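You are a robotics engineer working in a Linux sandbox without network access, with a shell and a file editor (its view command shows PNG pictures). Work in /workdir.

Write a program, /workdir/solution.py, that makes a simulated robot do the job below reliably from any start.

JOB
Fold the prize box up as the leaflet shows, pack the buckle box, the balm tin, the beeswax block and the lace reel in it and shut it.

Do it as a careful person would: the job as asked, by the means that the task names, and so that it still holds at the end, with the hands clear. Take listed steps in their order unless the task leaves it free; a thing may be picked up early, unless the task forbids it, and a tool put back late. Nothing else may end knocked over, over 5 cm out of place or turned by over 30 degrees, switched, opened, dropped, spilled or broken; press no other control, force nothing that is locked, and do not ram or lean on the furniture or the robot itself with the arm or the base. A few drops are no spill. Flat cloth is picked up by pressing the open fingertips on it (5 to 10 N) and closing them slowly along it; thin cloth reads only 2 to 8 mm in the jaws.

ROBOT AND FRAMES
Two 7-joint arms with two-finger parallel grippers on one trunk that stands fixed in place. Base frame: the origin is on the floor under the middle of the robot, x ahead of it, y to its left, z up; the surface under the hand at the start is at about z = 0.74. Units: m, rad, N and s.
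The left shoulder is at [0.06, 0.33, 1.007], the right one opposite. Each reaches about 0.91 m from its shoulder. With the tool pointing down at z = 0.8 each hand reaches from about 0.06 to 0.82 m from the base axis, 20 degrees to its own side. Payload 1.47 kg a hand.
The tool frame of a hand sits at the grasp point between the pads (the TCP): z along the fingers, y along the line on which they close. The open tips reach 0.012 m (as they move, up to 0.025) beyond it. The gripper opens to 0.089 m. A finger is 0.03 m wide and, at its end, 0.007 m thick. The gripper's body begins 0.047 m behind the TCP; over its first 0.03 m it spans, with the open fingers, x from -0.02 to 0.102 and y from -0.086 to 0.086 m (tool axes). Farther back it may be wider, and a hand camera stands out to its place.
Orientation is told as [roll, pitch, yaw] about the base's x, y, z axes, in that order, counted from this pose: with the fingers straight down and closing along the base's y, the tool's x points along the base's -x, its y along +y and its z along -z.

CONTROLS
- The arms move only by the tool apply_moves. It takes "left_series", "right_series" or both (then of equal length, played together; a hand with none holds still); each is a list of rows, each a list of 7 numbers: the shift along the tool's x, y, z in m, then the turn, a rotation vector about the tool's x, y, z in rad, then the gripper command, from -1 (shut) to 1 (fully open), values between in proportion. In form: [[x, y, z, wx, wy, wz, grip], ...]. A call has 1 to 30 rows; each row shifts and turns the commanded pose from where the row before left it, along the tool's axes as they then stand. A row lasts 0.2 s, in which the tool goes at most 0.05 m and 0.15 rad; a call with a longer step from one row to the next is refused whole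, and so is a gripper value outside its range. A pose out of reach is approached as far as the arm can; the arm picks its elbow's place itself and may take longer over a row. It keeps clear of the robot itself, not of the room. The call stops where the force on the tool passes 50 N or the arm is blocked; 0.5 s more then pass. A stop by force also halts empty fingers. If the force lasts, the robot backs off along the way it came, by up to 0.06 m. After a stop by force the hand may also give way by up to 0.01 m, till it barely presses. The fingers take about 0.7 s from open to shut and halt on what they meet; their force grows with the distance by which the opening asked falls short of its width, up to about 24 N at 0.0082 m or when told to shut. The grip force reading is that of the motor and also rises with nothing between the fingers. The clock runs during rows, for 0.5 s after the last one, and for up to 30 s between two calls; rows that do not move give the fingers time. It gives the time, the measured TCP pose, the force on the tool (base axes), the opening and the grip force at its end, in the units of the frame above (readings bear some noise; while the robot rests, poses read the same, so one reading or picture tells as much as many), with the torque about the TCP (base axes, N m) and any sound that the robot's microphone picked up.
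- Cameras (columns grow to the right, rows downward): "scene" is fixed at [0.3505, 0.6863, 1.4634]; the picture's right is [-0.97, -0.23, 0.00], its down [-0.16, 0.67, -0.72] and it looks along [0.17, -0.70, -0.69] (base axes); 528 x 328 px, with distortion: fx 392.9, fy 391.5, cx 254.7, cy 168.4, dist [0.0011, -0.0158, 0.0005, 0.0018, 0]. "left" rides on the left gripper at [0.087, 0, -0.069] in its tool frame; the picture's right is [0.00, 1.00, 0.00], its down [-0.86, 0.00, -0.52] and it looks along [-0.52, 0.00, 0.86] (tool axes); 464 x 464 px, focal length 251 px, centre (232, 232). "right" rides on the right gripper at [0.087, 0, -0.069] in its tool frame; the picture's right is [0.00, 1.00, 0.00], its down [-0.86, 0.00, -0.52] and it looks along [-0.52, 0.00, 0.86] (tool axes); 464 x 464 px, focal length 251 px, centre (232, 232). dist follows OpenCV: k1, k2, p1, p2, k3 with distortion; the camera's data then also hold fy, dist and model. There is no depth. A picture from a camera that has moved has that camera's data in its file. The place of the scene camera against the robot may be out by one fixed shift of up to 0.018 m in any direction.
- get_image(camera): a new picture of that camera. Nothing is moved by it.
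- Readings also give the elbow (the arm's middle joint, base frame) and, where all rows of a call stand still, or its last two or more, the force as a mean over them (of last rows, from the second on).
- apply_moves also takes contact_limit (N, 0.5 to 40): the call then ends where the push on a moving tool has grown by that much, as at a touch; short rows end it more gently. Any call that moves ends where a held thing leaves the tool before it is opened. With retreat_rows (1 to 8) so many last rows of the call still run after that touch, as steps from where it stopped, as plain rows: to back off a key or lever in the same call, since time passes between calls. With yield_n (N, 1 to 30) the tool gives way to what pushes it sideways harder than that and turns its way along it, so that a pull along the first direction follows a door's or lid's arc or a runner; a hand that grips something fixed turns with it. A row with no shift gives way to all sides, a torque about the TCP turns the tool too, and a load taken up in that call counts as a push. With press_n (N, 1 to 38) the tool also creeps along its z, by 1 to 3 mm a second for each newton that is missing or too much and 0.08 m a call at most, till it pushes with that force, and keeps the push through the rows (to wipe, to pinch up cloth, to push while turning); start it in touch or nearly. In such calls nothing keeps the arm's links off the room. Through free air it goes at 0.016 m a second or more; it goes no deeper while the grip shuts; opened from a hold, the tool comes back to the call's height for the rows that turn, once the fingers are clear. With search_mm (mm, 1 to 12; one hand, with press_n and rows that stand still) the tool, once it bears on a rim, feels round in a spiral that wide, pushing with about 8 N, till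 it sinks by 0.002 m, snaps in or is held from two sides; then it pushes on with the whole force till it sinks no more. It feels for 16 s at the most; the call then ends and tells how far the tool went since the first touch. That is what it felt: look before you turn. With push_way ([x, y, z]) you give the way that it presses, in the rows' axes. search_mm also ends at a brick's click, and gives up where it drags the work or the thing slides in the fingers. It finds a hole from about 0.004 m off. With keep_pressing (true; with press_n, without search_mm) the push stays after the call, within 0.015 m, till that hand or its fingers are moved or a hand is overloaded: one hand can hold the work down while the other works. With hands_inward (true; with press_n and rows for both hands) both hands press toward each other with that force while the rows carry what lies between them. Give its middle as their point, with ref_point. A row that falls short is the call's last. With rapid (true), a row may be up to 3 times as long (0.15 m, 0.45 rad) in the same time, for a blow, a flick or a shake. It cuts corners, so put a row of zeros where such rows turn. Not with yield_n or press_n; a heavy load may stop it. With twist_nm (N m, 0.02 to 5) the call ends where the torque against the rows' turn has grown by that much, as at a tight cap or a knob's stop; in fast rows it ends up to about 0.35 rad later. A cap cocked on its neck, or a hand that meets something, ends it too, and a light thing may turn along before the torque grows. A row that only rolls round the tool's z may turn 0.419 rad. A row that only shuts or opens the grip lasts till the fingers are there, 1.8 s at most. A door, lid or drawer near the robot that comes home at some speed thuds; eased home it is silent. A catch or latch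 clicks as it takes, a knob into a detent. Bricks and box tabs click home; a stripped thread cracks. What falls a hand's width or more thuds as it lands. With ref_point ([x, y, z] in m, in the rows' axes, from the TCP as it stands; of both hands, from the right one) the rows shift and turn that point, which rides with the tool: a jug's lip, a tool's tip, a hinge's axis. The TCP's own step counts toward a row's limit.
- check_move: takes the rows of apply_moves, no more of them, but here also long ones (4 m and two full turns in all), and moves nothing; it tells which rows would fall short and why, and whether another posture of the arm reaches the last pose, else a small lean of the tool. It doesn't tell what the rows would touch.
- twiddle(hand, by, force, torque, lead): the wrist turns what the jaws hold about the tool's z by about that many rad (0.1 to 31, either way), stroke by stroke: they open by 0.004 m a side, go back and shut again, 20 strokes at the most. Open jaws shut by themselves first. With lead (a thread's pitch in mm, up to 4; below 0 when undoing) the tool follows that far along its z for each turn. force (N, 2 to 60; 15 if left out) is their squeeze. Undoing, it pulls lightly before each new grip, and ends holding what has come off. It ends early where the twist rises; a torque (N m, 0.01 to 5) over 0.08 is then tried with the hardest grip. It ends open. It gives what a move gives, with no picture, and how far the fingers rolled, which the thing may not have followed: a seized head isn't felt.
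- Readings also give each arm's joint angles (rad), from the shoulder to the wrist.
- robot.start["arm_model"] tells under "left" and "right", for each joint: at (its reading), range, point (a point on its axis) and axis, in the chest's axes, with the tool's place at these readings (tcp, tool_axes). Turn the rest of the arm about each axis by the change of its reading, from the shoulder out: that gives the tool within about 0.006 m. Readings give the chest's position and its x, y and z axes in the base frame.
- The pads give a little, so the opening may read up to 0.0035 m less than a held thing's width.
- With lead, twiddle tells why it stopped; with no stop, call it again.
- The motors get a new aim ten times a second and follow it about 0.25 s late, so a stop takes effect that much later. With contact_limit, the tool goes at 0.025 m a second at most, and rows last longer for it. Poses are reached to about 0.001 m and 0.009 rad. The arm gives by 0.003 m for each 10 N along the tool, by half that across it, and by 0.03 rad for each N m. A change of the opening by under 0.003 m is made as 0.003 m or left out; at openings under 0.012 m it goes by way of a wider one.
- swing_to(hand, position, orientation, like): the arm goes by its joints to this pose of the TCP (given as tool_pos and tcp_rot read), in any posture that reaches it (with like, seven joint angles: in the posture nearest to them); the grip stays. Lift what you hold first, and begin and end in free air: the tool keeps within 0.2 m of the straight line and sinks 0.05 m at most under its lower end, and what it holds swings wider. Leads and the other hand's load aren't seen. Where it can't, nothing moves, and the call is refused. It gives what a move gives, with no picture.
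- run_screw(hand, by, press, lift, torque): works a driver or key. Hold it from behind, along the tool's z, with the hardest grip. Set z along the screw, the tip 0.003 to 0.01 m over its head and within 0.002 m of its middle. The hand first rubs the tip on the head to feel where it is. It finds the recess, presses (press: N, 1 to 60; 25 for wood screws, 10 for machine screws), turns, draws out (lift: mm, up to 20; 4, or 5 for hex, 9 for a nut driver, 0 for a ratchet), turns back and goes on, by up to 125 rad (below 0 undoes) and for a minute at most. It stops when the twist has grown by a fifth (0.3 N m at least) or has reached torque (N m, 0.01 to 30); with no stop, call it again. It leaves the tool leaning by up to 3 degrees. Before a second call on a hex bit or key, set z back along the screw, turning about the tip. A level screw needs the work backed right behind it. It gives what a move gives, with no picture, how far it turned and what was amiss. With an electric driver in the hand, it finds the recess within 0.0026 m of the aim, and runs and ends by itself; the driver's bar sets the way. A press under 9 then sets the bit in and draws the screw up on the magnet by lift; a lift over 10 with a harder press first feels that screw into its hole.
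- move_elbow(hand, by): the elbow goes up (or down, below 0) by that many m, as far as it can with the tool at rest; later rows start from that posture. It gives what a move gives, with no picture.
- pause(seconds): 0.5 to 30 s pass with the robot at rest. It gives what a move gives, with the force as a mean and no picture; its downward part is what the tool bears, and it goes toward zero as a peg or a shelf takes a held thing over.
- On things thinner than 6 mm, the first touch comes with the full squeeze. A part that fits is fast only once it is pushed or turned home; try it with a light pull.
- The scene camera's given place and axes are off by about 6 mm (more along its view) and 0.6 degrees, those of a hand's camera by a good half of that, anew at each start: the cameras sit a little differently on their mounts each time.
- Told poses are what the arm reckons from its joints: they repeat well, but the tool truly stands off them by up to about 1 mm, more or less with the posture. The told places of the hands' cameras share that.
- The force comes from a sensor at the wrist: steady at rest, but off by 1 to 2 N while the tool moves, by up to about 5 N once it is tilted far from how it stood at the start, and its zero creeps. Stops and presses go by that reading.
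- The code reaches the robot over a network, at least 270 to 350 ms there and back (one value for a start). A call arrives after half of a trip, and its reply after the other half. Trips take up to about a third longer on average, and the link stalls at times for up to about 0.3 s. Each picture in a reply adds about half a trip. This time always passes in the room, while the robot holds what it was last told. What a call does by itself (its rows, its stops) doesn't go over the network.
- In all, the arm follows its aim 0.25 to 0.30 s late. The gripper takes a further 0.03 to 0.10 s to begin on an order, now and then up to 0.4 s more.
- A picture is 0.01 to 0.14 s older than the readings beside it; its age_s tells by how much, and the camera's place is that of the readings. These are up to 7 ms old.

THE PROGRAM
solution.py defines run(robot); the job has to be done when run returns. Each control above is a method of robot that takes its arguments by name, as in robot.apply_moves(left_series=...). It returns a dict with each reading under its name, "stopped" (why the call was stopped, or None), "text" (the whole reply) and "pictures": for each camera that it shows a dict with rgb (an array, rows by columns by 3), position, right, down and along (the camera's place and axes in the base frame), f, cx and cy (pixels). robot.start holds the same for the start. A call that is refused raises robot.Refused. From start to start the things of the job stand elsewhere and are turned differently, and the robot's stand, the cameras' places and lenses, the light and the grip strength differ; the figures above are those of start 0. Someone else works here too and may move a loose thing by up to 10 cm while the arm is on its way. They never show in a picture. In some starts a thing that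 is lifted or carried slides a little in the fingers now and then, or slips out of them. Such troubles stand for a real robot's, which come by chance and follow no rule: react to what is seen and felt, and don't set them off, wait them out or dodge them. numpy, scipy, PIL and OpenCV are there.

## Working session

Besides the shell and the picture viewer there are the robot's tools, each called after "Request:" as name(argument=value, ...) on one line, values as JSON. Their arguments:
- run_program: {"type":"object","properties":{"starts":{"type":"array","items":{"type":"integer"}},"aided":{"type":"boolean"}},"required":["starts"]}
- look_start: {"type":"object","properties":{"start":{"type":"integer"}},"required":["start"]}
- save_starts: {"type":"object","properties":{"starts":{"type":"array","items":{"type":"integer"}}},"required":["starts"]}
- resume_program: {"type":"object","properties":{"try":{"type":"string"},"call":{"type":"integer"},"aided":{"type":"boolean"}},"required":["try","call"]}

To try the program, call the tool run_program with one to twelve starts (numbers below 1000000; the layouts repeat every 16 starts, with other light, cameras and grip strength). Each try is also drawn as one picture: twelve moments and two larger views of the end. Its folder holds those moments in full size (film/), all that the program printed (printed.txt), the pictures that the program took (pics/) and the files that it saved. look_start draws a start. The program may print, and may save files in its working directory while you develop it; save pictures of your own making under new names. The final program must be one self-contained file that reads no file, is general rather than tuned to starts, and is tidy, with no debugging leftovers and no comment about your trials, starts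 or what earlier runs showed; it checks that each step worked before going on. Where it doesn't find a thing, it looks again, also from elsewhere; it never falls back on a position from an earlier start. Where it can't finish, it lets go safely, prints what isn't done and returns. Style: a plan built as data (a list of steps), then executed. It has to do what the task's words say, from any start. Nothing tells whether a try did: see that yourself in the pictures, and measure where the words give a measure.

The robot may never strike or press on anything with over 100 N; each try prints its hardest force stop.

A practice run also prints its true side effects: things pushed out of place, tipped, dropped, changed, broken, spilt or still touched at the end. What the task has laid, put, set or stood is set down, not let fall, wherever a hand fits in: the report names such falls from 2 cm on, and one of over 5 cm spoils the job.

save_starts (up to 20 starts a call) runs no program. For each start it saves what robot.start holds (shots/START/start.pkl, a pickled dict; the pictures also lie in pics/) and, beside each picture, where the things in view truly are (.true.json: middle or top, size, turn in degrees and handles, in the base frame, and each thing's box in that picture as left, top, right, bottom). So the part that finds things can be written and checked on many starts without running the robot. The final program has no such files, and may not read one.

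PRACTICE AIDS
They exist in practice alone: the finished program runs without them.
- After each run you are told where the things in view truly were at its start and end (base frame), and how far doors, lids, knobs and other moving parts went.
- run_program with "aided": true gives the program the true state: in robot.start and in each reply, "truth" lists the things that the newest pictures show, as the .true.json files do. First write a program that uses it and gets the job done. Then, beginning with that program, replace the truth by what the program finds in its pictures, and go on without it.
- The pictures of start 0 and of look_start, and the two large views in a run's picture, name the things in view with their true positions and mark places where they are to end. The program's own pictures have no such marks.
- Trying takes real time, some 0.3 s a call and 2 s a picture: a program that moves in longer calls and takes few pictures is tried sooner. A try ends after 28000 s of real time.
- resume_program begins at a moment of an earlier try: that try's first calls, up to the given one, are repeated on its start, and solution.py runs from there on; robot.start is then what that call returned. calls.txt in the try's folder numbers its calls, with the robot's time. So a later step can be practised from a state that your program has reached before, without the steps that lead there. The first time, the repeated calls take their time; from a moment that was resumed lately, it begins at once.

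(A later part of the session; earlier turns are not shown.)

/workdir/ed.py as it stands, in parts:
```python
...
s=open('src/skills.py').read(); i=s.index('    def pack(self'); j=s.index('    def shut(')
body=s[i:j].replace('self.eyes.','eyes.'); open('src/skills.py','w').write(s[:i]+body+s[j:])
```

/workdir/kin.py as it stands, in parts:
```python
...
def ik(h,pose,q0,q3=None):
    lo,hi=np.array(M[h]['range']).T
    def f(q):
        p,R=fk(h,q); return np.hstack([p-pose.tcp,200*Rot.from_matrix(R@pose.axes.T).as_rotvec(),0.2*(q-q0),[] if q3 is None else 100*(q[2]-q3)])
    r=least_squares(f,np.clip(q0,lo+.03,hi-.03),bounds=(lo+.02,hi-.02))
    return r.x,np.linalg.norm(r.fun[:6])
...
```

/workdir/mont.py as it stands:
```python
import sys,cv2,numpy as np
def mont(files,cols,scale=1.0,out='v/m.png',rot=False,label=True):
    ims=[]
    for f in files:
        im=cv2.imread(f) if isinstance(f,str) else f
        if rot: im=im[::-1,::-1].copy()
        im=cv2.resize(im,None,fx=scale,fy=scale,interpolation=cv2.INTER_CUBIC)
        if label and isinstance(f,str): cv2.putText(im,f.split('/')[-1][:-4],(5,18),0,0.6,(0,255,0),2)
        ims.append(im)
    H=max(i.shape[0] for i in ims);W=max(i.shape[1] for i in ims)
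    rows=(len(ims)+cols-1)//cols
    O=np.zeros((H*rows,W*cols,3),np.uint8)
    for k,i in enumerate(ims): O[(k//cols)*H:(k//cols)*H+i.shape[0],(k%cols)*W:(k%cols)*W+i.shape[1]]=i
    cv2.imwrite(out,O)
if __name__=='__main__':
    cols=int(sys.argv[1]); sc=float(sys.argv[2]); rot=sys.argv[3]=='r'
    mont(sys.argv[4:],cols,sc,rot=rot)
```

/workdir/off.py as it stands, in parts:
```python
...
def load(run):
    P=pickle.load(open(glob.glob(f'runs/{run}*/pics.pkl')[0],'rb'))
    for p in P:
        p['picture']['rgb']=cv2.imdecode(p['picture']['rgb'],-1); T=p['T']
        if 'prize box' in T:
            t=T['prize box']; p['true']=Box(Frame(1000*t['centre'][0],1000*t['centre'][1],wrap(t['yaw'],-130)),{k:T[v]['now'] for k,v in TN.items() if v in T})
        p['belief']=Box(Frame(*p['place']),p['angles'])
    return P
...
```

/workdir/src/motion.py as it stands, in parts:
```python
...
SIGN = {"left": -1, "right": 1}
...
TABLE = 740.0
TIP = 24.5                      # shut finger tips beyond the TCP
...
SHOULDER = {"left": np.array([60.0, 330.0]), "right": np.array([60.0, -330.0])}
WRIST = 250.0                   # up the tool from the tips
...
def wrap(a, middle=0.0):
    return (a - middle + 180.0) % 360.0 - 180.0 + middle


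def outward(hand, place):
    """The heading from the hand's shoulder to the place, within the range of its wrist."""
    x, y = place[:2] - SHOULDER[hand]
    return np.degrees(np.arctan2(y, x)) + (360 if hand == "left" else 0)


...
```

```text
truly, at the start (base frame, m): prize box middle [0.48, -0.256, 0.741], turned -134.0 degrees; buckle box middle [0.504, 0.136, 0.762], turned -96.0 degrees; prize box inside top [0.482, -0.257, 0.743], turned -134.0 degrees; balm tin middle [0.394, 0.147, 0.762], turned -96.0 degrees; beeswax block middle [0.384, 0.047, 0.761], turned -96.0 degrees; lace reel middle [0.494, 0.036, 0.762], turned -96.0 degrees; prize box front wall middle [0.408, -0.186, 0.741], turned to -0.0 degrees (shut 90.0, open 0.0); prize box wall top middle [0.388, -0.166, 0.741], turned to -0.0 degrees (shut 90.0, open 0.0); prize box inner wall middle [0.368, -0.147, 0.741], turned to -0.0 degrees (shut 90.0, open 0.0); prize box left front ear middle [0.488, -0.102, 0.741], turned to -0.0 degrees (shut 90.0, open 0.0); prize box right front ear middle [0.326, -0.268, 0.741], turned to -0.0 degrees (shut 90.0, open 0.0); prize box left side middle [0.561, -0.173, 0.741], turned to 0.0 degrees (shut 90.0, open 0.0); prize box right side middle [0.399, -0.339, 0.741], turned to 0.0 degrees (shut 90.0, open 0.0); small prize board middle [0.449, 0.091, 0.746], turned -96.0 degrees; prize box back wall middle [0.553, -0.327, 0.741], turned to -0.0 degrees (shut 90.0, open 0.0); prize box left back ear middle [0.633, -0.243, 0.741], turned to 0.0 degrees (shut 90.0, open 0.0)
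truly, at the end (base frame, m): prize box middle [0.401, -0.182, 0.741], turned 180.0 degrees; lace reel middle [0.36, -0.157, 0.753], turned -61.0 degrees; prize box back wall middle [0.401, -0.26, 0.766], turned to 87.2 degrees (shut 90.0, open 0.0); prize box lid middle [0.401, -0.189, 0.794], turned to 89.8 degrees (shut 90.0, open 0.0); small prize board middle [0.451, 0.088, 0.746], turned -95.0 degrees; prize box left side middle [0.493, -0.182, 0.766], turned to 89.2 degrees (shut 90.0, open 0.0); prize box right lid wing middle [0.315, -0.185, 0.776], turned to 93.1 degrees (shut 90.0, open 0.0); prize box right side middle [0.309, -0.182, 0.766], turned to 89.2 degrees (shut 90.0, open 0.0); prize box wall top middle [0.401, -0.108, 0.791], turned to 88.4 degrees (shut 90.0, open 0.0); prize box front wall middle [0.401, -0.105, 0.766], turned to 89.4 degrees (shut 90.0, open 0.0); box leaflet middle [0.884, -0.286, 0.873], turned -84.0 degrees
truly, parts that move: prize box front wall turns from 90 (shut) to 0 (open) degrees: -0 at the start, -0 to 90.7 on the way, 89.4 at the end; prize box wall top turns from 90 (shut) to 0 (open) degrees: -0 at the start, -0 to 97.9 on the way, 88.4 at the end; prize box inner wall turns from 90 (shut) to 0 (open) degrees: -0 at the start, -0 to 100.3 on the way, 90.8 at the end; prize box left front ear turns from 90 (shut) to 0 (open) degrees: -0 at the start, -59.9 to 150 on the way, 89.6 at the end; prize box right front ear turns from 90 (shut) to 0 (open) degrees: -0 at the start, -54.1 to 141.9 on the way, 89.6 at the end; prize box left side turns from 90 (shut) to 0 (open) degrees: 0 at the start, 0 to 155 on the way, 89.2 at the end; prize box right side turns from 90 (shut) to 0 (open) degrees: 0 at the start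, 0 to 153.3 on the way, 89.2 at the end; prize box back wall turns from 90 (shut) to 0 (open) degrees: -0 at the start, -0 to 90.5 on the way, 87.2 at the end
   ! fold 94.5 stopped in row 9 (right hand): the force on the tool passed its limit at 50 N (the readings are from after the stop); the commanded pose is now the measured one
fold up the left side: stopped in row 9 (right hand): the force on the tool passed its limit at 50 N (the readings are from after the stop); the commanded pose is now the measured one
   ! fold 642.1 stopped in row 4 (left hand): the held thing left the tool; the commanded pose is now the measured one
pack the buckle box: the buckle box has been moved
pack the buckle box: test drop
pack the buckle box: test drop
pack the balm tin: test drop
pack the balm tin: test drop
pack the beeswax block: test drop
pack the beeswax block: test drop
pack the lace reel: test drop
pack the lace reel: test drop

start 107: the program ran to its end; ended at 1211 s after 480 calls; force stops 0; side effects: none; picture: runs/071_start107/film.png
truly, at the start (base frame, m): prize box middle [0.411, -0.125, 0.741], turned -90.0 degrees; buckle box middle [0.55, 0.165, 0.762], turned -147.0 degrees; prize box inside top [0.412, -0.125, 0.743], turned -90.0 degrees; balm tin middle [0.491, 0.258, 0.762], turned -147.0 degrees; beeswax block middle [0.406, 0.204, 0.761], turned -147.0 degrees; lace reel middle [0.466, 0.111, 0.762], turned -147.0 degrees; prize box left back ear middle [0.511, -0.008, 0.741], turned to 0.0 degrees (shut 90.0, open 0.0); prize box back wall middle [0.512, -0.124, 0.741], turned to -0.0 degrees (shut 90.0, open 0.0); prize box left side middle [0.41, -0.009, 0.741], turned to 0.0 degrees (shut 90.0, open 0.0); prize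 box left lid wing middle [0.611, -0.018, 0.741], turned to 0.0 degrees (shut 90.0, open 0.0); prize box lid middle [0.608, -0.124, 0.741], turned to 0.0 degrees (shut 90.0, open 0.0); small prize board middle [0.481, 0.18, 0.746], turned -147.0 degrees; prize box right back ear middle [0.512, -0.24, 0.741], turned to 0.0 degrees (shut 90.0, open 0.0); prize box left front ear middle [0.308, -0.009, 0.741], turned to -0.0 degrees (shut 90.0, open 0.0); prize box front wall middle [0.309, -0.125, 0.741], turned to -0.0 degrees (shut 90.0, open 0.0); prize box right side middle [0.411, -0.241, 0.741], turned to 0.0 degrees (shut 90.0, open 0.0)
truly, at the end (base frame, m): prize box middle [0.381, -0.135, 0.741], turned -180.0 degrees; balm tin middle [0.424, -0.166, 0.753], turned -101.0 degrees; beeswax block middle [0.346, -0.163, 0.752], turned 1.0 degrees; lace reel middle [0.337, -0.111, 0.753], turned -108.0 degrees; prize box back wall middle [0.381, -0.213, 0.766], turned to 87.1 degrees (shut 90.0, open 0.0); prize box lid middle [0.381, -0.142, 0.795], turned to 89.0 degrees (shut 90.0, open 0.0); prize box left side middle [0.473, -0.135, 0.766], turned to 89.8 degrees (shut 90.0, open 0.0); small prize board middle [0.481, 0.18, 0.746], turned -147.0 degrees; prize box right lid wing middle [0.295, -0.138, 0.777], turned to 93.0 degrees (shut 90.0, open 0.0); prize box right side middle [0.289, -0.135, 0.766], turned to 89.1 degrees (shut 90.0, open 0.0); prize box wall top middle [0.381, -0.061, 0.791], turned to 88.6 degrees (shut 90.0, open 0.0); prize box front wall middle [0.381, -0.058, 0.766], turned to 89.4 degrees (shut 90.0, open 0.0); box leaflet middle [0.834, -0.266, 0.873], turned -99.0 degrees
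truly, parts that move: prize box left back ear turns from 90 (shut) to 0 (open) degrees: 0 at the start, -56.8 to 147.5 on the way, 89.4 at the end; prize box back wall turns from 90 (shut) to 0 (open) degrees: -0 at the start, -0 to 90.5 on the way, 87.1 at the end; prize box left side turns from 90 (shut) to 0 (open) degrees: 0 at the start, 0 to 154.1 on the way, 89.8 at the end; prize box left lid wing turns from 90 (shut) to 0 (open) degrees: 0 at the start, 0 to 156.1 on the way, 93.2 at the end; prize box lid turns from 90 (shut) to 0 (open) degrees: 0 at the start, -2.9 to 89.3 on the way, 89 at the end; prize box right back ear turns from 90 (shut) to 0 (open) degrees: 0 at the start, -56.2 to 140.7 on the way, 89.4 at the end; prize box left front ear turns from 90 (shut) to 0 (open) degrees: -0 at the start, -56.8 to 146.6 on the way, 89.6 at the end; prize box front wall turns from 90 (shut) to 0 (open) degrees: -0 at the start, -0 to 90.7 on the way, 89.4 at the end
  look 15 t=32 [ 414. -142.  -93.] s=0.71/1058 err(-6.6,-1.7,-0.2)
pack the buckle box: test drop
pack the buckle box: test drop
pack the balm tin: test drop
pack the balm tin: test drop
pack the beeswax block: test drop
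pack the beeswax block: test drop
pack the lace reel: test drop
pack the lace reel: test drop

start 108: the program ran to its end; ended at 1276 s after 488 calls; force stops 1, the hardest at 50 N; side effects: none; picture: runs/071_start108/film.png
truly, at the start (base frame, m): prize box middle [0.41, -0.2, 0.741], turned -68.0 degrees; buckle box middle [0.571, 0.085, 0.762], turned 95.0 degrees; prize box inside top [0.412, -0.2, 0.743], turned -68.0 degrees; balm tin middle [0.681, 0.094, 0.762], turned 95.0 degrees; beeswax block middle [0.673, 0.194, 0.761], turned 95.0 degrees; lace reel middle [0.563, 0.185, 0.762], turned 95.0 degrees; prize box back wall middle [0.504, -0.163, 0.741], turned to -0.0 degrees (shut 90.0, open 0.0); prize box left side middle [0.368, -0.092, 0.741], turned to 0.0 degrees (shut 90.0, open 0.0); prize box left back ear middle [0.461, -0.056, 0.741], turned to 0.0 degrees (shut 90.0, open 0.0); prize box front wall middle [0.316, -0.238, 0.741], turned to -0.0 degrees (shut 90.0, open 0.0); prize box right side middle [0.453, -0.309, 0.741], turned to 0.0 degrees (shut 90.0, open 0.0); prize box right back ear middle [0.547, -0.271, 0.741], turned to 0.0 degrees (shut 90.0, open 0.0); prize box wall top middle [0.29, -0.248, 0.741], turned to -0.0 degrees (shut 90.0, open 0.0); prize box left front ear middle [0.272, -0.13, 0.741], turned to -0.0 degrees (shut 90.0, open 0.0); prize box lid middle [0.594, -0.128, 0.741], turned to 0.0 degrees (shut 90.0, open 0.0); prize box inner wall middle [0.265, -0.258, 0.741], turned to -0.0 degrees (shut 90.0, open 0.0)
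truly, at the end (base frame, m): prize box middle [0.383, -0.151, 0.741], turned 179.0 degrees; lace reel middle [0.342, -0.127, 0.753], turned 150.0 degrees; prize box back wall middle [0.382, -0.228, 0.766], turned to 87.2 degrees (shut 90.0, open 0.0); prize box lid middle [0.383, -0.158, 0.794], turned to 90.1 degrees (shut 90.0, open 0.0); prize box left side middle [0.475, -0.152, 0.766], turned to 89.2 degrees (shut 90.0, open 0.0); prize box right lid wing middle [0.297, -0.152, 0.775], turned to 93.1 degrees (shut 90.0, open 0.0); prize box right side middle [0.292, -0.149, 0.766], turned to 89.2 degrees (shut 90.0, open 0.0); prize box wall top middle [0.385, -0.077, 0.791], turned to 89.3 degrees (shut 90.0, open 0.0); prize box front wall middle [0.385, -0.074, 0.766], turned to 89.4 degrees (shut 90.0, open 0.0); small prize board middle [0.617, 0.139, 0.746], turned 95.0 degrees
truly, parts that move: prize box back wall turns from 90 (shut) to 0 (open) degrees: -0 at the start, -0.3 to 90.5 on the way, 87.2 at the end; prize box left side turns from 90 (shut) to 0 (open) degrees: 0 at the start, 0 to 154.8 on the way, 89.2 at the end; prize box left back ear turns from 90 (shut) to 0 (open) degrees: 0 at the start, -59.3 to 144.9 on the way, 89.4 at the end; prize box front wall turns from 90 (shut) to 0 (open) degrees: -0 at the start, -0 to 90.7 on the way, 89.4 at the end; prize box right side turns from 90 (shut) to 0 (open) degrees: 0 at the start, 0 to 152.8 on the way, 89.2 at the end; prize box right back ear turns from 90 (shut) to 0 (open) degrees: 0 at the start, -52.3 to 143.7 on the way, 89.4 at the end; prize box wall top turns from 90 (shut) to 0 (open) degrees: -0 at the start, -0.7 to 98.1 on the way, 89.3 at the end; prize box left front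 ear turns from 90 (shut) to 0 (open) degrees: -0 at the start, -59.3 to 144.6 on the way, 89.6 at the end
   ! lock_front 376.1 stopped in row 2 (left hand): the force on the tool passed its limit at 50 N (the readings are from after the stop); the commanded pose is now the measured one
pack the buckle box: test drop
pack the buckle box: test drop
pack the balm tin: test drop
pack the balm tin: test drop
pack the beeswax block: test drop
pack the beeswax block: test drop
pack the lace reel: test drop
pack the lace reel: test drop
  look 485 t=1266 [ 383. -158. -181.] s=0.87/2317 err(-0.1,7.0,-0.1) RBE=83/89 BW=96/87 LID=76/90 FL=66/89

start 109: the program ran to its end; ended at 1220 s after 490 calls; force stops 0; side effects: pz wax was dropped, not set down; beeswax block was let fall 7 cm into its place; picture: runs/071_start109/film.png
truly, at the start (base frame, m): prize box middle [0.493, -0.141, 0.741], turned -109.0 degrees; buckle box middle [0.765, 0.209, 0.762], turned -105.0 degrees; prize box inside top [0.495, -0.142, 0.743], turned -109.0 degrees; balm tin middle [0.659, 0.237, 0.762], turned -105.0 degrees; beeswax block middle [0.633, 0.141, 0.761], turned -105.0 degrees; lace reel middle [0.739, 0.112, 0.762], turned -105.0 degrees; prize box front wall middle [0.397, -0.108, 0.741], turned to -0.0 degrees (shut 90.0, open 0.0); prize box wall top middle [0.371, -0.099, 0.741], turned to -0.0 degrees (shut 90.0, open 0.0); prize box inner wall middle [0.345, -0.09, 0.741], turned to -0.0 degrees (shut 90.0, open 0.0); prize box right side middle [0.455, -0.251, 0.741], turned to 0.0 degrees (shut 90.0, open 0.0); prize box right front ear middle [0.359, -0.218, 0.741], turned to -0.0 degrees (shut 90.0, open 0.0); prize box left side middle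 [0.531, -0.031, 0.741], turned to 0.0 degrees (shut 90.0, open 0.0); prize box left front ear middle [0.434, 0.002, 0.741], turned to -0.0 degrees (shut 90.0, open 0.0); prize box back wall middle [0.589, -0.174, 0.741], turned to -0.0 degrees (shut 90.0, open 0.0); prize box right back ear middle [0.551, -0.284, 0.741], turned to 0.0 degrees (shut 90.0, open 0.0); prize box left back ear middle [0.626, -0.064, 0.741], turned to 0.0 degrees (shut 90.0, open 0.0)
truly, at the end (base frame, m): lace reel middle [0.411, -0.1, 0.753], turned -105.0 degrees; prize box back wall middle [0.453, -0.2, 0.766], turned to 87.2 degrees (shut 90.0, open 0.0); prize box lid middle [0.453, -0.13, 0.795], turned to 89.4 degrees (shut 90.0, open 0.0); prize box left side middle [0.545, -0.123, 0.766], turned to 89.2 degrees (shut 90.0, open 0.0); prize box right lid wing middle [0.368, -0.124, 0.776], turned to 94.0 degrees (shut 90.0, open 0.0); prize box right side middle [0.362, -0.121, 0.766], turned to 89.2 degrees (shut 90.0, open 0.0); small prize board middle [0.703, 0.173, 0.746], turned -105.0 degrees
truly, parts that move: prize box front wall turns from 90 (shut) to 0 (open) degrees: -0 at the start, -0 to 90.7 on the way, 89.4 at the end; prize box wall top turns from 90 (shut) to 0 (open) degrees: -0 at the start, -0.4 to 98.1 on the way, 88.7 at the end; prize box inner wall turns from 90 (shut) to 0 (open) degrees: -0 at the start, -1 to 103.3 on the way, 90.4 at the end; prize box right side turns from 90 (shut) to 0 (open) degrees: 0 at the start, 0 to 154.5 on the way, 89.2 at the end; prize box right front ear turns from 90 (shut) to 0 (open) degrees: -0 at the start, -58.4 to 145.7 on the way, 89.6 at the end; prize box left side turns from 90 (shut) to 0 (open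) degrees: 0 at the start, 0 to 155.3 on the way, 89.2 at the end; prize box left front ear turns from 90 (shut) to 0 (open) degrees: -0 at the start, -60.7 to 143.7 on the way, 89.6 at the end; prize box back wall turns from 90 (shut) to 0 (open) degrees: -0 at the start, -0.1 to 90.5 on the way, 87.2 at the end
pack the buckle box: test drop
pack the buckle box: test drop
pack the balm tin: test drop
pack the balm tin: test drop
pack the beeswax block: test drop
pack the beeswax block: test drop
pack the lace reel: test drop
pack the lace reel: test drop

start 110: the program ran to its end; ended at 1512 s after 573 calls; force stops 0; side effects: none; picture: runs/071_start110/film.png
truly, at the start (base frame, m): prize box middle [0.599, -0.128, 0.741], turned 136.0 degrees; buckle box middle [0.624, 0.174, 0.762], turned 47.0 degrees; prize box inside top [0.598, -0.129, 0.743], turned 136.0 degrees; balm tin middle [0.705, 0.1, 0.762], turned 47.0 degrees; beeswax block middle [0.773, 0.173, 0.761], turned 47.0 degrees; lace reel middle [0.692, 0.248, 0.762], turned 47.0 degrees; prize box right back ear middle [0.445, -0.119, 0.741], turned to 0.0 degrees (shut 90.0, open 0.0); prize box right side middle [0.516, -0.046, 0.741], turned to 0.0 degrees (shut 90.0, open 0.0); prize box right lid wing middle [0.383, -0.197, 0.741], turned to 0.0 degrees (shut 90.0, open 0.0); prize box back wall middle [0.528, -0.2, 0.741], turned to -0.0 degrees (shut 90.0, open 0.0); prize box lid middle [0.461, -0.269, 0.741], turned to -0.0 degrees (shut 90.0, open 0.0); prize box right front ear middle [0.587, 0.027, 0.741], turned to -0.0 degrees (shut 90.0, open 0.0); prize box lid flap middle [0.397, -0.334, 0.741], turned to 0.0 degrees (shut 90.0, open 0.0);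 prize box left back ear middle [0.611, -0.281, 0.741], turned to 0.0 degrees (shut 90.0, open 0.0); prize box front wall middle [0.67, -0.055, 0.741], turned to -0.0 degrees (shut 90.0, open 0.0); small prize board middle [0.695, 0.177, 0.746], turned 47.0 degrees
truly, at the end (base frame, m): prize box middle [0.5, -0.113, 0.741], turned 180.0 degrees; lace reel middle [0.458, -0.091, 0.753], turned 99.0 degrees; prize box back wall middle [0.5, -0.191, 0.766], turned to 87.1 degrees (shut 90.0, open 0.0); prize box lid middle [0.5, -0.121, 0.795], turned to 88.9 degrees (shut 90.0, open 0.0); prize box left side middle [0.592, -0.113, 0.766], turned to 89.1 degrees (shut 90.0, open 0.0); prize box right lid wing middle [0.415, -0.116, 0.777], turned to 93.9 degrees (shut 90.0, open 0.0); prize box right side middle [0.409, -0.113, 0.766], turned to 89.2 degrees (shut 90.0, open 0.0); prize box front wall middle [0.501, -0.036, 0.766], turned to 89.4 degrees (shut 90.0, open 0.0); small prize board middle [0.695, 0.177, 0.746], turned 47.0 degrees
truly, parts that move: prize box right back ear turns from 90 (shut) to 0 (open) degrees: 0 at the start, -52.7 to 142.3 on the way, 89.4 at the end; prize box right side turns from 90 (shut) to 0 (open) degrees: 0 at the start, 0 to 152.9 on the way, 89.2 at the end; prize box right lid wing turns from 90 (shut) to 0 (open) degrees: 0 at the start, 0 to 157 on the way, 93.9 at the end; prize box back wall turns from 90 (shut) to 0 (open) degrees: -0 at the start, -0.4 to 90.5 on the way, 87.1 at the end; prize box lid turns from 90 (shut) to 0 (open) degrees: -0 at the start, -3 to 89.3 on the way, 88.9 at the end; prize box right front ear turns from 90 (shut) to 0 (open) degrees: -0 at the start, -52.8 to 145.7 on the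 way, 89.6 at the end; prize box lid flap turns from 90 (shut) to 0 (open) degrees: 0 at the start, 0 to 126.1 on the way, 89.8 at the end; prize box left back ear turns from 90 (shut) to 0 (open) degrees: 0 at the start, -56.3 to 145.3 on the way, 89.4 at the end
pack the buckle box: test drop
pack the buckle box: test drop
pack the balm tin: test drop
pack the balm tin: test drop
pack the balm tin: the balm tin could not be taken as it lay
pack the beeswax block: test drop
pack the beeswax block: the beeswax block has been moved
pack the beeswax block: test drop
pack the beeswax block: the fingers met something on their way down
pack the beeswax block: the fingers met something on their way down
pack the lace reel: test drop
pack the lace reel: test drop
```

```bash
cd /workdir; cut -c1-260 runs/071_start100/moves.txt | head -50; head -12 runs/071_start100/printed.txt | cut -c1-250
```

```text
[0] fold up the left side (call 0) q64,-34,-53,131,-28,74,-156 q10,10,24,95,-4,76,-145
1 go t=2.3 L(330,210,320) e0 R(330,-260,320) e1 box(524,-51) -161/0 
4 go t=6.0 L(580,210,321) e1 R(581,-261,321) e1 box(524,-51) -161/0 
5 unwind t=8.2 L(580,210,320) e0 box(524,-51) -161/0 
8 press t=19.5 L(-82,-52,10) e1 R(66,269,56) e0 box(-3,1) 0/0 
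9 press t=21.2 L(-82,-51,10) e1 R(66,269,11) e0 box(-3,1) 0/0 
10 press t=22.6 L(-82,-51,5) e1 R(66,269,6) e3 rF(3,-1,6) box(-3,1) 0/0 
11 press t=23.6 L(-82,-51,5) e2 lF(-0,-2,4) R(66,269,5) e6 rF(6,-1,13) box(-3,1) 0/0 
12 press t=24.7 L(-82,-51,5) e3 lF(1,-2,5) R(66,269,5) e8 rF(7,-2,17) box(-3,1) 0/0 
13 drag t=28.9 L(31,-101,4) e4 lF(-2,-2,7) R(-223,147,5) e9 rF(3,4,10) box(-8,-18) 52/0 
14 drag t=30.5 L(-80,-51,11) e1 R(66,269,12) e1 box(-18,14) -19/0 
15 go t=33.4 L(-310,-27,199) e2 R(63,60,220) e1 box(-18,14) -19/0 
16 unwind t=35.1 R(64,60,219) e0 box(-18,14) -19/0 
17 unwind t=38.3 L(-310,-28,200) e0 box(-18,14) -19/0 
  look 18 t=38 [ 522.  -27. -109.] s=0.92/779 err(-3.0,-1.0,0.4)
19 go t=45.7 L(-62,60,220) e2 R(307,60,201) e1 box(3,1) -0/0 
21 go t=52.4 L(-280,-139,200) e1 R(-57,60,219) e7 box(3,1) -0/0 right hand out of reach, approached as far as the arm can: row 27 (row 27: the arm is stretched; short by 0.007 m and 0.052 rad)
22 let_go t=54.1 L(-280,-139,200) e0 R(-57,60,219) e1 box(3,1) -0/0 
23 withdraw t=55.3 L(-280,-139,200) e0 box(3,1) -0/0 
24 withdraw t=71.2 R(307,58,200) e1 box(3,1) -0/0 
25 withdraw t=72.4 L(-280,-139,200) e0 box(3,1) -0/0 
26 go t=79.3 L(-249,-286,321) e1 R(210,-113,305) e1 box(3,1) -0/0 
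27 go t=81.1 L(-249,-286,320) e1 R(197,-136,320) e0 box(3,1) -0/0 
30 go t=84.7 L(-329,-49,320) e1 R(117,101,319) e1 box(3,1) -0/0 
31 unwind t=87.0 R(116,100,320) e0 box(3,1) -0/0 
34 go t=95.0 L(-64,60,220) e1 R(307,62,201) e2 box(-1,2) -0/0 
36 go t=102.8 L(-280,-137,200) e1 R(-62,60,218) e2 box(-1,2) -0/0 
37 unwind t=104.6 L(-281,-137,200) e0 box(-1,2) -0/0 
39 go t=106.9 L(-281,-137,200) e0 R(-49,62,220) e113 box(-1,2) -0/0 right hand out of reach, approached as far as the arm can: row 5 (row 5: joint 4 at its end (1 is at the shoulder); short by 0.007 m and 0.122 rad)
40 let_go t=108.6 L(-281,-137,200) e0 R(-49,62,220) e0 box(-1,2) -0/0 
41 withdraw t=109.8 L(-281,-137,200) e1 box(-1,2) -0/0 
42 withdraw t=111.0 R(-48,63,220) e355 box(-1,2) -0/0 right hand out of reach, approached as far as the arm can: row 2 (row 2: joint 4 at its end (1 is at the shoulder); short by 0.043 m and 0.017 rad)
43 withdraw t=112.3 L(-280,-137,200) e1 box(-1,2) -0/0 
44 go t=113.5 L(-270,-143,206) e224 R(-46,63,221) e365 box(-1,2) -0/0 right hand out of reach, approached as far as the arm can: row 2 (row 2: joint 4 at its end (1 is at the shoulder); short by 0.011 m and 0.105 rad)
45 let_go t=115.2 L(-271,-142,207) e1 R(-46,63,221) e0 box(-1,2) -0/0 
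46 withdraw t=116.7 L(-281,-137,200) e0 box(-1,2) -0/0 
47 withdraw t=118.0 R(-44,63,222) e351 box(-1,2) -0/0 right hand out of reach, approached as far as the arm can: row 2 (row 2: joint 4 at its end (1 is at the shoulder); short by 0.013 m and 0.105 rad)
48 withdraw t=119.2 L(-280,-136,201) e1 box(-1,2) -0/0 
49 go t=120.5 L(-274,-144,206) e193 R(-43,63,222) e320 box(-1,2) -0/0 right hand out of reach, approached as far as the arm can: row 2 (row 2: joint 4 at its end (1 is at the shoulder); short by 0.01 m and 0.105 rad)
50 let_go t=122.1 L(-274,-143,206) e1 R(-43,63,223) e0 box(-1,2) -0/0 
51 withdraw t=123.6 L(-281,-136,200) e1 box(-1,2) -0/0 
52 withdraw t=124.8 R(-42,64,223) e349 box(-1,2) -0/0 right hand out of reach, approached as far as the arm can: row 2 (row 2: joint 4 at its end (1 is at the shoulder); short by 0.013 m and 0.105 rad)
53 withdraw t=126.1 L(-281,-136,200) e1 box(-1,2) -0/0 
54 go t=127.4 L(-279,-145,207) e182 R(-41,63,224) e273 box(-1,2) -0/0 right hand out of reach, approached as far as the arm can: row 2 (row 2: joint 4 at its end (1 is at the shoulder); short by 0.008 m and 0.105 rad)
55 let_go t=129.0 L(-279,-145,207) e0 R(-41,63,224) e0 box(-1,2) -0/0 
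56 withdraw t=130.5 L(-281,-137,200) e0 box(-1,2) -0/0 
57 withdraw t=131.7 R(-39,64,224) e346 box(-1,2) -0/0 right hand out of reach, approached as far as the arm can: row 2 (row 2: joint 4 at its end (1 is at the shoulder); short by 0.013 m and 0.105 rad)
58 withdraw t=133.0 L(-281,-137,200) e0 box(-1,2) -0/0 
59 go t=134.2 L(-271,-142,207) e225 R(-37,63,226) e368 box(-1,2) -0/0 right hand out of reach, approached as far as the arm can: row 2 (row 2: joint 4 at its end (1 is at the shoulder); short by 0.01 m and 0.087 rad)
60 let_go t=135.8 L(-271,-142,207) e0 R(-37,63,226) e0 box(-1,2) -0/0 
   ! go 52.4 right hand out of reach, approached as far as the arm can: row 27 (row 27: the arm is stretched; short by 0.007 m and 0.052 rad)
fold up the left side: the right hand did not reach its place
   ! go 106.9 right hand out of reach, approached as far as the arm can: row 5 (row 5: joint 4 at its end (1 is at the shoulder); short by 0.007 m and 0.122 rad)
fold up the left side: the right hand did not reach its place
   ! withdraw 111.0 right hand out of reach, approached as far as the arm can: row 2 (row 2: joint 4 at its end (1 is at the shoulder); short by 0.043 m and 0.017 rad)
   ! go 113.5 right hand out of reach, approached as far as the arm can: row 2 (row 2: joint 4 at its end (1 is at the shoulder); short by 0.011 m and 0.105 rad)
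fold up the left side: the right hand did not reach its place
   ! withdraw 118.0 right hand out of reach, approached as far as the arm can: row 2 (row 2: joint 4 at its end (1 is at the shoulder); short by 0.013 m and 0.105 rad)
   ! go 120.5 right hand out of reach, approached as far as the arm can: row 2 (row 2: joint 4 at its end (1 is at the shoulder); short by 0.01 m and 0.105 rad)
fold up the left side: the right hand did not reach its place
   ! withdraw 124.8 right hand out of reach, approached as far as the arm can: row 2 (row 2: joint 4 at its end (1 is at the shoulder); short by 0.013 m and 0.105 rad)
   ! go 127.4 right hand out of reach, approached as far as the arm can: row 2 (row 2: joint 4 at its end (1 is at the shoulder); short by 0.008 m and 0.105 rad)
```

```bash
cd /workdir && cat kin.py | head -60; grep -l "joint 4 at its end" runs/0[4-7]*/moves.txt | head -20; sed -n 1,32p runs/071_start106/moves.txt | cut -c1-200 | tail -18; grep -n "fold t=9[0-9]\|fold t=8[0-9]\|catch" runs/071_start106/moves.txt | head -12 | cut -c1-200
```

```text
import pickle,numpy as np
from scipy.spatial.transform import Rotation as Rot
from scipy.optimize import least_squares
M=pickle.load(open('shots/0/start.pkl','rb'))['arm_model']
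def fk(h,q,full=False):
    m=M[h]; R=np.eye(3); t=np.zeros(3); pts=[]
    for p,a,q0,qi in zip(m['point'],m['axis'],m['at'],q):
        p=np.array(p)*1000; pts.append(R@p+t); r=Rot.from_rotvec(np.array(a)*(qi-q0)).as_matrix()
        t=R@(p-r@p)+t; R=R@r
    o=np.array([0,0,1007.])
    out=R@(1000*np.array(m['tcp']))+t+o, R@np.array(m['tool_axes']).T
    return (*out,np.array(pts)+o) if full else out
def ik(h,pose,q0,q3=None):
    lo,hi=np.array(M[h]['range']).T
    def f(q):
        p,R=fk(h,q); return np.hstack([p-pose.tcp,200*Rot.from_matrix(R@pose.axes.T).as_rotvec(),0.2*(q-q0),[] if q3 is None else 100*(q[2]-q3)])
    r=least_squares(f,np.clip(q0,lo+.03,hi-.03),bounds=(lo+.02,hi-.02))
    return r.x,np.linalg.norm(r.fun[:6])
if __name__=='__main__':
    np.set_printoptions(precision=0,suppress=True)
    for h in M: print(h,np.degrees(M[h]['range']).round().tolist())
    for q4 in (120,150,160,170,175,181,20,15,10,0):
        p,R,P=fk('right',np.radians([0,0,0,q4,0,0,0]),True); print(q4,np.linalg.norm(P[4]-P[0]).round(),P[3:],p)
runs/052_start22/moves.txt
runs/071_start100/moves.txt
  look 18 t=36 [ 447. -194. -102.] s=0.96/1121 err(-3.2,0.3,0.2)
19 press t=43.0 L(-70,-56,10) e0 R(73,273,10) e1 box(3,-0) -0/0 
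20 press t=44.4 L(-70,-55,5) e2 lF(-1,-1,3) R(73,273,5) e3 rF(0,-2,5) box(3,-0) -0/0 
21 press t=45.7 L(-69,-55,5) e3 lF(-1,-1,5) R(73,273,5) e7 rF(1,-3,10) box(3,-0) -0/0 
22 press t=46.7 L(-69,-55,5) e3 lF(-1,-1,5) R(73,273,4) e9 rF(1,-6,14) box(3,-0) -0/0 
23 press t=47.7 L(-69,-55,5) e4 lF(-2,-2,7) R(73,274,4) e10 rF(2,-6,15) box(4,-0) -0/0 
24 drag t=49.3 L(-50,-84,5) e4 lF(-1,2,5) R(50,265,4) e13 rF(4,3,11) box(7,-11) 5/0 
25 drag t=51.2 L(-69,-55,12) e1 R(73,272,12) e0 box(-4,6) -3/0 
26 go t=55.0 L(-310,-22,200) e1 R(64,60,219) e0 box(-4,6) -3/0 
  look 27 t=55 [ 431. -192.  -96.] s=0.96/1129 err(-3.9,1.0,0.6)
28 go t=59.6 L(-64,60,219) e1 R(309,35,201) e1 box(4,-1) -1/0 
30 go t=66.1 L(-308,-35,201) e1 R(-64,60,220) e0 box(4,-1) -1/0 
32 go t=72.8 L(-308,-35,200) e1 R(64,60,219) e1 box(4,-1) -1/0 
34 press t=80.2 L(-123,-0,24) e0 w50 R(6,-0,21) e0 box(0,-1) -0/0 
35 press t=81.2 L(-123,-0,24) e0 w50 R(6,-0,14) e0 box(0,-1) -0/0 
36 press t=82.7 R(6,-0,8) e6 rF(1,-5,16) box(0,-1) -0/0 
37 press t=83.9 R(6,0,8) e12 rF(2,-12,33) box(0,-1) -0/0 
38 catch t=85.9 L(-123,-1,1) e2 w50 lF(-1,-1,4) R(6,0,8) e13 rF(-0,-5,29) box(0,-1) -0/0 
32:38 catch t=85.9 L(-123,-1,1) e2 w50 lF(-1,-1,4) R(6,0,8) e13 rF(-0,-5,29) box(0,-1) -0/0 
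33:39 catch t=87.7 L(-115,1,1) e3 w51 lF(-2,0,4) R(6,0,8) e13 rF(-0,-5,29) box(0,0) -0/0 
34:40 catch t=89.0 L(-113,1,1) e5 w52 lF(-6,-0,5) R(6,0,8) e13 rF(1,-5,28) box(0,0) -0/0 
35:41 catch t=90.2 L(-112,1,0) e9 w53 lF(-12,-3,7) R(6,0,8) e13 rF(3,-5,28) box(0,0) -0/0 
36:42 catch t=92.0 L(-111,1,0) e11 w54 lF(-16,-4,10) R(6,0,8) e13 rF(5,-4,28) box(0,0) -0/0 
38:43 fold t=94.5 L(-104,1,20) e22 w50 rF(1,-2,4) box(2,0) -0/0 LS=3 stopped in row 9 (right hand): the force on the tool passed its limit at 50 N (the readings are from after the stop); the commanded
50:56 catch t=146.2 L(-124,-0,1) e2 w50 lF(-1,-1,5) R(6,1,8) e13 rF(0,-3,27) box(0,-0) -0/0 
51:57 catch t=148.1 L(-115,1,1) e3 w51 lF(-2,0,4) R(6,1,8) e13 rF(0,-3,28) box(0,-0) -0/0 
52:58 catch t=149.3 L(-112,1,1) e5 w51 lF(-4,-0,5) R(6,1,8) e13 rF(2,-3,28) box(0,-0) -0/0 
53:59 catch t=150.6 L(-111,1,0) e8 w52 lF(-11,-3,8) R(6,1,8) e13 rF(2,-3,27) box(0,-0) -0/0 
54:60 catch t=152.3 L(-111,1,0) e11 w53 lF(-15,-5,10) R(6,1,8) e13 rF(6,-3,28) box(1,0) -0/0 
82:84 catch t=216.5 L(-4,3,9) e23 lF(-1,-2,26) R(124,0,0) e2 w50 rF(-0,-1,4) box(3,2) 0/0 
```

```bash
cd /workdir && python kin.py; cat > t51.py <<'E'
exec(open('off.py').read())
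from collections import defaultdict
D=defaultdict(list)
for d in sorted(glob.glob('runs/06[57]_*/poses.pkl')+glob.glob('runs/07[01]_*/poses.pkl')):
    P=pickle.load(open(d,'rb')) or []; best={}
    for step,h,place,tip,axes,heading in P:
        r=np.linalg.norm(tip-WRIST*axes[:,2]-(*SHOULDER[h],1007)); k=(step if not step.startswith('pack') else 'pack',h)
        if r>best.get(k,(0,))[0]: best[k]=(round(r),d.split('/')[1][4:],round(tip[2]-TABLE))
    for k,v in best.items(): D[k].append(v)
for k,v in D.items():
    v.sort(reverse=True)
    if v[0][0]>670: print(k,v[:5])
E
python t51.py; grep -n "joint 4 at its end" runs/052_start22/moves.txt | head -3 | cut -c1-250; cat runs/0[67]*/moves.txt | grep -c "out of reach"; grep -c "out of reach" runs/0[67]*/moves.txt | grep -v ":0"
```

```text
left [[-175.0, 175.0], [-116.0, 118.0], [-175.0, 175.0], [-3.0, 181.0], [-175.0, 175.0], [-95.0, 178.0], [-175.0, 175.0]]
right [[-175.0, 175.0], [-116.0, 118.0], [-175.0, 175.0], [-3.0, 181.0], [-175.0, 175.0], [-95.0, 178.0], [-175.0, 175.0]]
120 431.0 [[ 113. -330. 1300.]
 [ 448. -330. 1196.]
 [ 448. -330. 1196.]
 [ 570. -330. 1213.]] [ 699. -330. 1138.]
150 293.0 [[ 113. -330. 1300.]
 [ 351. -330. 1042.]
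 [ 351. -330. 1042.]
 [ 465. -330.  996.]] [ 540. -330.  866.]
160 242.0 [[ 113. -330. 1300.]
 [ 302. -330. 1005.]
 [ 302. -330. 1005.]
 [ 407. -330.  940.]] [ 458. -330.  799.]
170 191.0 [[ 113. -330. 1300.]
 [ 248. -330.  976.]
 [ 248. -330.  976.]
 [ 340. -330.  894.]] [ 366. -330.  746.]
175 165.0 [[ 113. -330. 1300.]
 [ 219. -330.  966.]
 [ 219. -330.  966.]
 [ 304. -330.  876.]] [ 317. -330.  726.]
181 134.0 [[ 113. -330. 1300.]
 [ 184. -330.  956.]
 [ 184. -330.  956.]
 [ 258. -330.  858.]] [ 255. -330.  708.]
20 649.0 [[ 113. -330. 1300.]
 [ 157. -330. 1648.]
 [ 157. -330. 1648.]
 [ 119. -330. 1765.]] [ 170. -330. 1906.]
15 647.0 [[ 113. -330. 1300.]
 [ 126. -330. 1651.]
 [ 126. -330. 1651.]
 [  78. -330. 1764.]] [ 117. -330. 1909.]
10 645.0 [[ 113. -330. 1300.]
 [  96. -330. 1651.]
 [  96. -330. 1651.]
 [  38. -330. 1759.]] [  64. -330. 1907.]
0 636.0 [[ 113. -330. 1300.]
 [  35. -330. 1642.]
 [  35. -330. 1642.]
 [ -41. -330. 1739.]] [ -41. -330. 1889.]
('fold up the left side', 'left') [(713, 'start73', 130), (712, 'start94', 130), (712, 'start73', 130), (712, 'start57', 130), (712, 'start105', 130)]
('fold up the left side', 'right') [(712, 'start72', 77), (712, 'start1025', 130), (712, 'start100', 219), (708, 'start105', 77), (706, 'start88', 77)]
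('turn in the left ears', 'left') [(696, 'start102', 14), (693, 'start86', 14), (693, 'start86', 14), (692, 'start70', 14), (690, 'start73', 130)]
('roll the front over and lock its tabs', 'left') [(690, 'start77', 130), (690, 'start109', 130), (690, 'start105', 130), (688, 'start57', 130), (688, 'start104', 130)]
('roll the front over and lock its tabs', 'right') [(672, 'start84', 236), (660, 'start72', 236), (657, 'start104', 236), (655, 'start52', 236), (653, 'start88', 237)]
('raise the back wall', 'right') [(671, 'start84', 236), (660, 'start72', 237), (657, 'start104', 236), (654, 'start52', 237), (653, 'start88', 236)]
('fold up the right wing', 'left') [(716, 'start94', 130), (714, 'start110', 130), (709, 'start78', 130), (701, 'start89', 130), (701, 'start86', 130)]
('fold up the right wing', 'right') [(691, 'start110', 62), (688, 'start94', 2), (685, 'start105', 2), (683, 'start78', 2), (678, 'start73', 2)]
('fold up the left wing', 'left') [(714, 'start110', 10), (712, 'start94', 11), (708, 'start78', 10), (701, 'start89', 9), (701, 'start86', 11)]
('fold up the left wing', 'right') [(675, 'start105', 130), (672, 'start84', 130), (669, 'start104', 130), (664, 'start57', 130), (663, 'start73', 130)]
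('fold up the flap', 'left') [(704, 'start82', 130), (703, 'start74', 130), (701, 'start90', 130), (701, 'start106', 130), (701, 'start1034', 130)]
('pack', 'left') [(712, 'start86', 176), (705, 'start105', 175), (700, 'start102', 177), (699, 'start103', 172), (698, 'start109', 80)]
143:138 press t=363.7 L(-46,20,78) e102 R(28,-122,78) e70 w56 box(0,2) 1/0 right hand out of reach, approached as far as the arm can: row 5 (row 5: joint 4 at its end (1 is at the shoulder); short by 0.005 m and 0.0 rad)
154:149 press t=397.6 L(-46,18,78) e102 R(28,-122,78) e70 w56 box(-0,2) -0/0 right hand out of reach, approached as far as the arm can: row 5 (row 5: joint 4 at its end (1 is at the shoulder); short by 0.005 m and 0.0 rad)
15
runs/071_start100/moves.txt:15
```

```bash
cd /workdir && cat > t52.py <<'E'
exec(open('off.py').read())
from kin import ik,fk
from collections import defaultdict
class Q:
    def __init__(s,tip,axes): s.tcp=tip-TIP*axes[:,2]; s.axes=axes
def elbow(h,tip,axes,heading):
    out=outward(h,tip); q0=np.radians([SIGN[h]*wrap(out),30,0,70,0,70,wrap(SIGN[h]*(out-heading))])
    q,e=ik(h,Q(tip,axes),q0,0.0); return round(np.degrees(q[3])),round(e,1)
if __name__=='__main__':
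  D=defaultdict(list)
  for d in sorted(glob.glob('runs/06[57]_*/poses.pkl')+glob.glob('runs/07[01]_*/poses.pkl')):
    P=pickle.load(open(d,'rb')) or []; best={}
    for step,h,place,tip,axes,heading in P:
        r=np.linalg.norm(tip-WRIST*axes[:,2]-(*SHOULDER[h],1007)); k=(step if not step.startswith('pack') else 'pack',h,tip[2]>TABLE+140)
        if r>best.get(k,(0,))[0]: best[k]=(round(r),d.split('/')[1][4:],round(tip[2]-TABLE),round(wrap(heading-outward(h,tip))),(h,tip,axes,heading))
    for k,v in best.items(): D[k].append(v)
  for k,v in D.items():
    v.sort(key=lambda a:-a[0])
    if v[0][0]>680: print(k,[(*a[:4],elbow(*a[4])) for a in v[:4]])
E
python t52.py
```

```text
('fold up the left side', 'left', np.True_) [(699, 'start73', 143, -45, (55, np.float64(0.0))), (698, 'start57', 143, -43, (56, np.float64(0.0))), (698, 'start105', 143, -43, (56, np.float64(0.0))), (697, 'start73', 143, -44, (56, np.float64(0.0)))]
('fold up the left side', 'right', np.True_) [(712, 'start100', 219, -141, (23, np.float64(4.2))), (700, 'start84', 219, -140, (37, np.float64(0.0))), (692, 'start1025', 149, 22, (59, np.float64(0.0))), (687, 'start104', 219, -128, (51, np.float64(0.0)))]
('fold up the left side', 'left', np.False_) [(713, 'start73', 130, -36, (44, np.float64(0.0))), (712, 'start57', 130, -35, (46, np.float64(0.0))), (712, 'start73', 130, -36, (46, np.float64(0.0))), (712, 'start94', 130, -33, (46, np.float64(0.0)))]
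('fold up the left side', 'right', np.False_) [(712, 'start1025', 130, 5, (45, np.float64(0.0))), (712, 'start72', 77, 8, (47, np.float64(0.0))), (708, 'start105', 77, 4, (50, np.float64(0.0))), (706, 'start88', 77, 9, (51, np.float64(0.0)))]
('turn in the left ears', 'left', np.False_) [(696, 'start102', 14, 157, (57, np.float64(0.0))), (693, 'start86', 14, 162, (59, np.float64(0.0))), (693, 'start86', 14, 162, (59, np.float64(0.0))), (692, 'start70', 14, 163, (60, np.float64(0.0)))]
('roll the front over and lock its tabs', 'left', np.False_) [(690, 'start77', 130, 89, (56, np.float64(0.0))), (690, 'start105', 130, 84, (55, np.float64(0.0))), (690, 'start109', 130, 89, (56, np.float64(0.0))), (688, 'start57', 130, 84, (56, np.float64(0.0)))]
('fold up the right wing', 'left', np.True_) [(685, 'start94', 140, 140, (64, np.float64(0.0))), (679, 'start78', 140, 141, (67, np.float64(0.0))), (653, 'start110', 150, 137, (77, np.float64(0.0))), (643, 'start73', 148, 132, (81, np.float64(0.0)))]
('fold up the right wing', 'left', np.False_) [(716, 'start94', 130, 143, (44, np.float64(0.0))), (714, 'start110', 130, 144, (46, np.float64(0.0))), (709, 'start78', 130, 144, (50, np.float64(0.0))), (701, 'start86', 130, 141, (55, np.float64(0.0)))]
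('fold up the right wing', 'right', np.False_) [(691, 'start110', 62, 11, (57, np.float64(0.0))), (688, 'start94', 2, 11, (60, np.float64(0.0))), (685, 'start105', 2, 2, (62, np.float64(0.0))), (683, 'start78', 2, 11, (62, np.float64(0.0)))]
('fold up the left wing', 'left', np.False_) [(714, 'start110', 10, 51, (46, np.float64(0.0))), (712, 'start94', 11, 50, (47, np.float64(0.0))), (708, 'start78', 10, 51, (51, np.float64(0.0))), (701, 'start86', 11, 48, (56, np.float64(0.0)))]
('fold up the flap', 'left', np.False_) [(704, 'start82', 130, 64, (54, np.float64(0.0))), (703, 'start74', 130, 64, (55, np.float64(0.0))), (701, 'start1034', 130, 65, (56, np.float64(0.0))), (701, 'start90', 130, 65, (56, np.float64(0.0)))]
('pack', 'left', np.True_) [(712, 'start86', 176, 0, (37, np.float64(0.0))), (705, 'start105', 175, 0, (47, np.float64(0.0))), (700, 'start102', 177, 130, (49, np.float64(0.0))), (699, 'start103', 172, 90, (50, np.float64(0.0)))]
('pack', 'left', np.False_) [(705, 'start86', 138, 33, (47, np.float64(0.0))), (699, 'start105', 138, 7, (53, np.float64(0.0))), (698, 'start109', 80, 18, (55, np.float64(0.0))), (697, 'start73', 80, 19, (57, np.float64(0.0)))]
```

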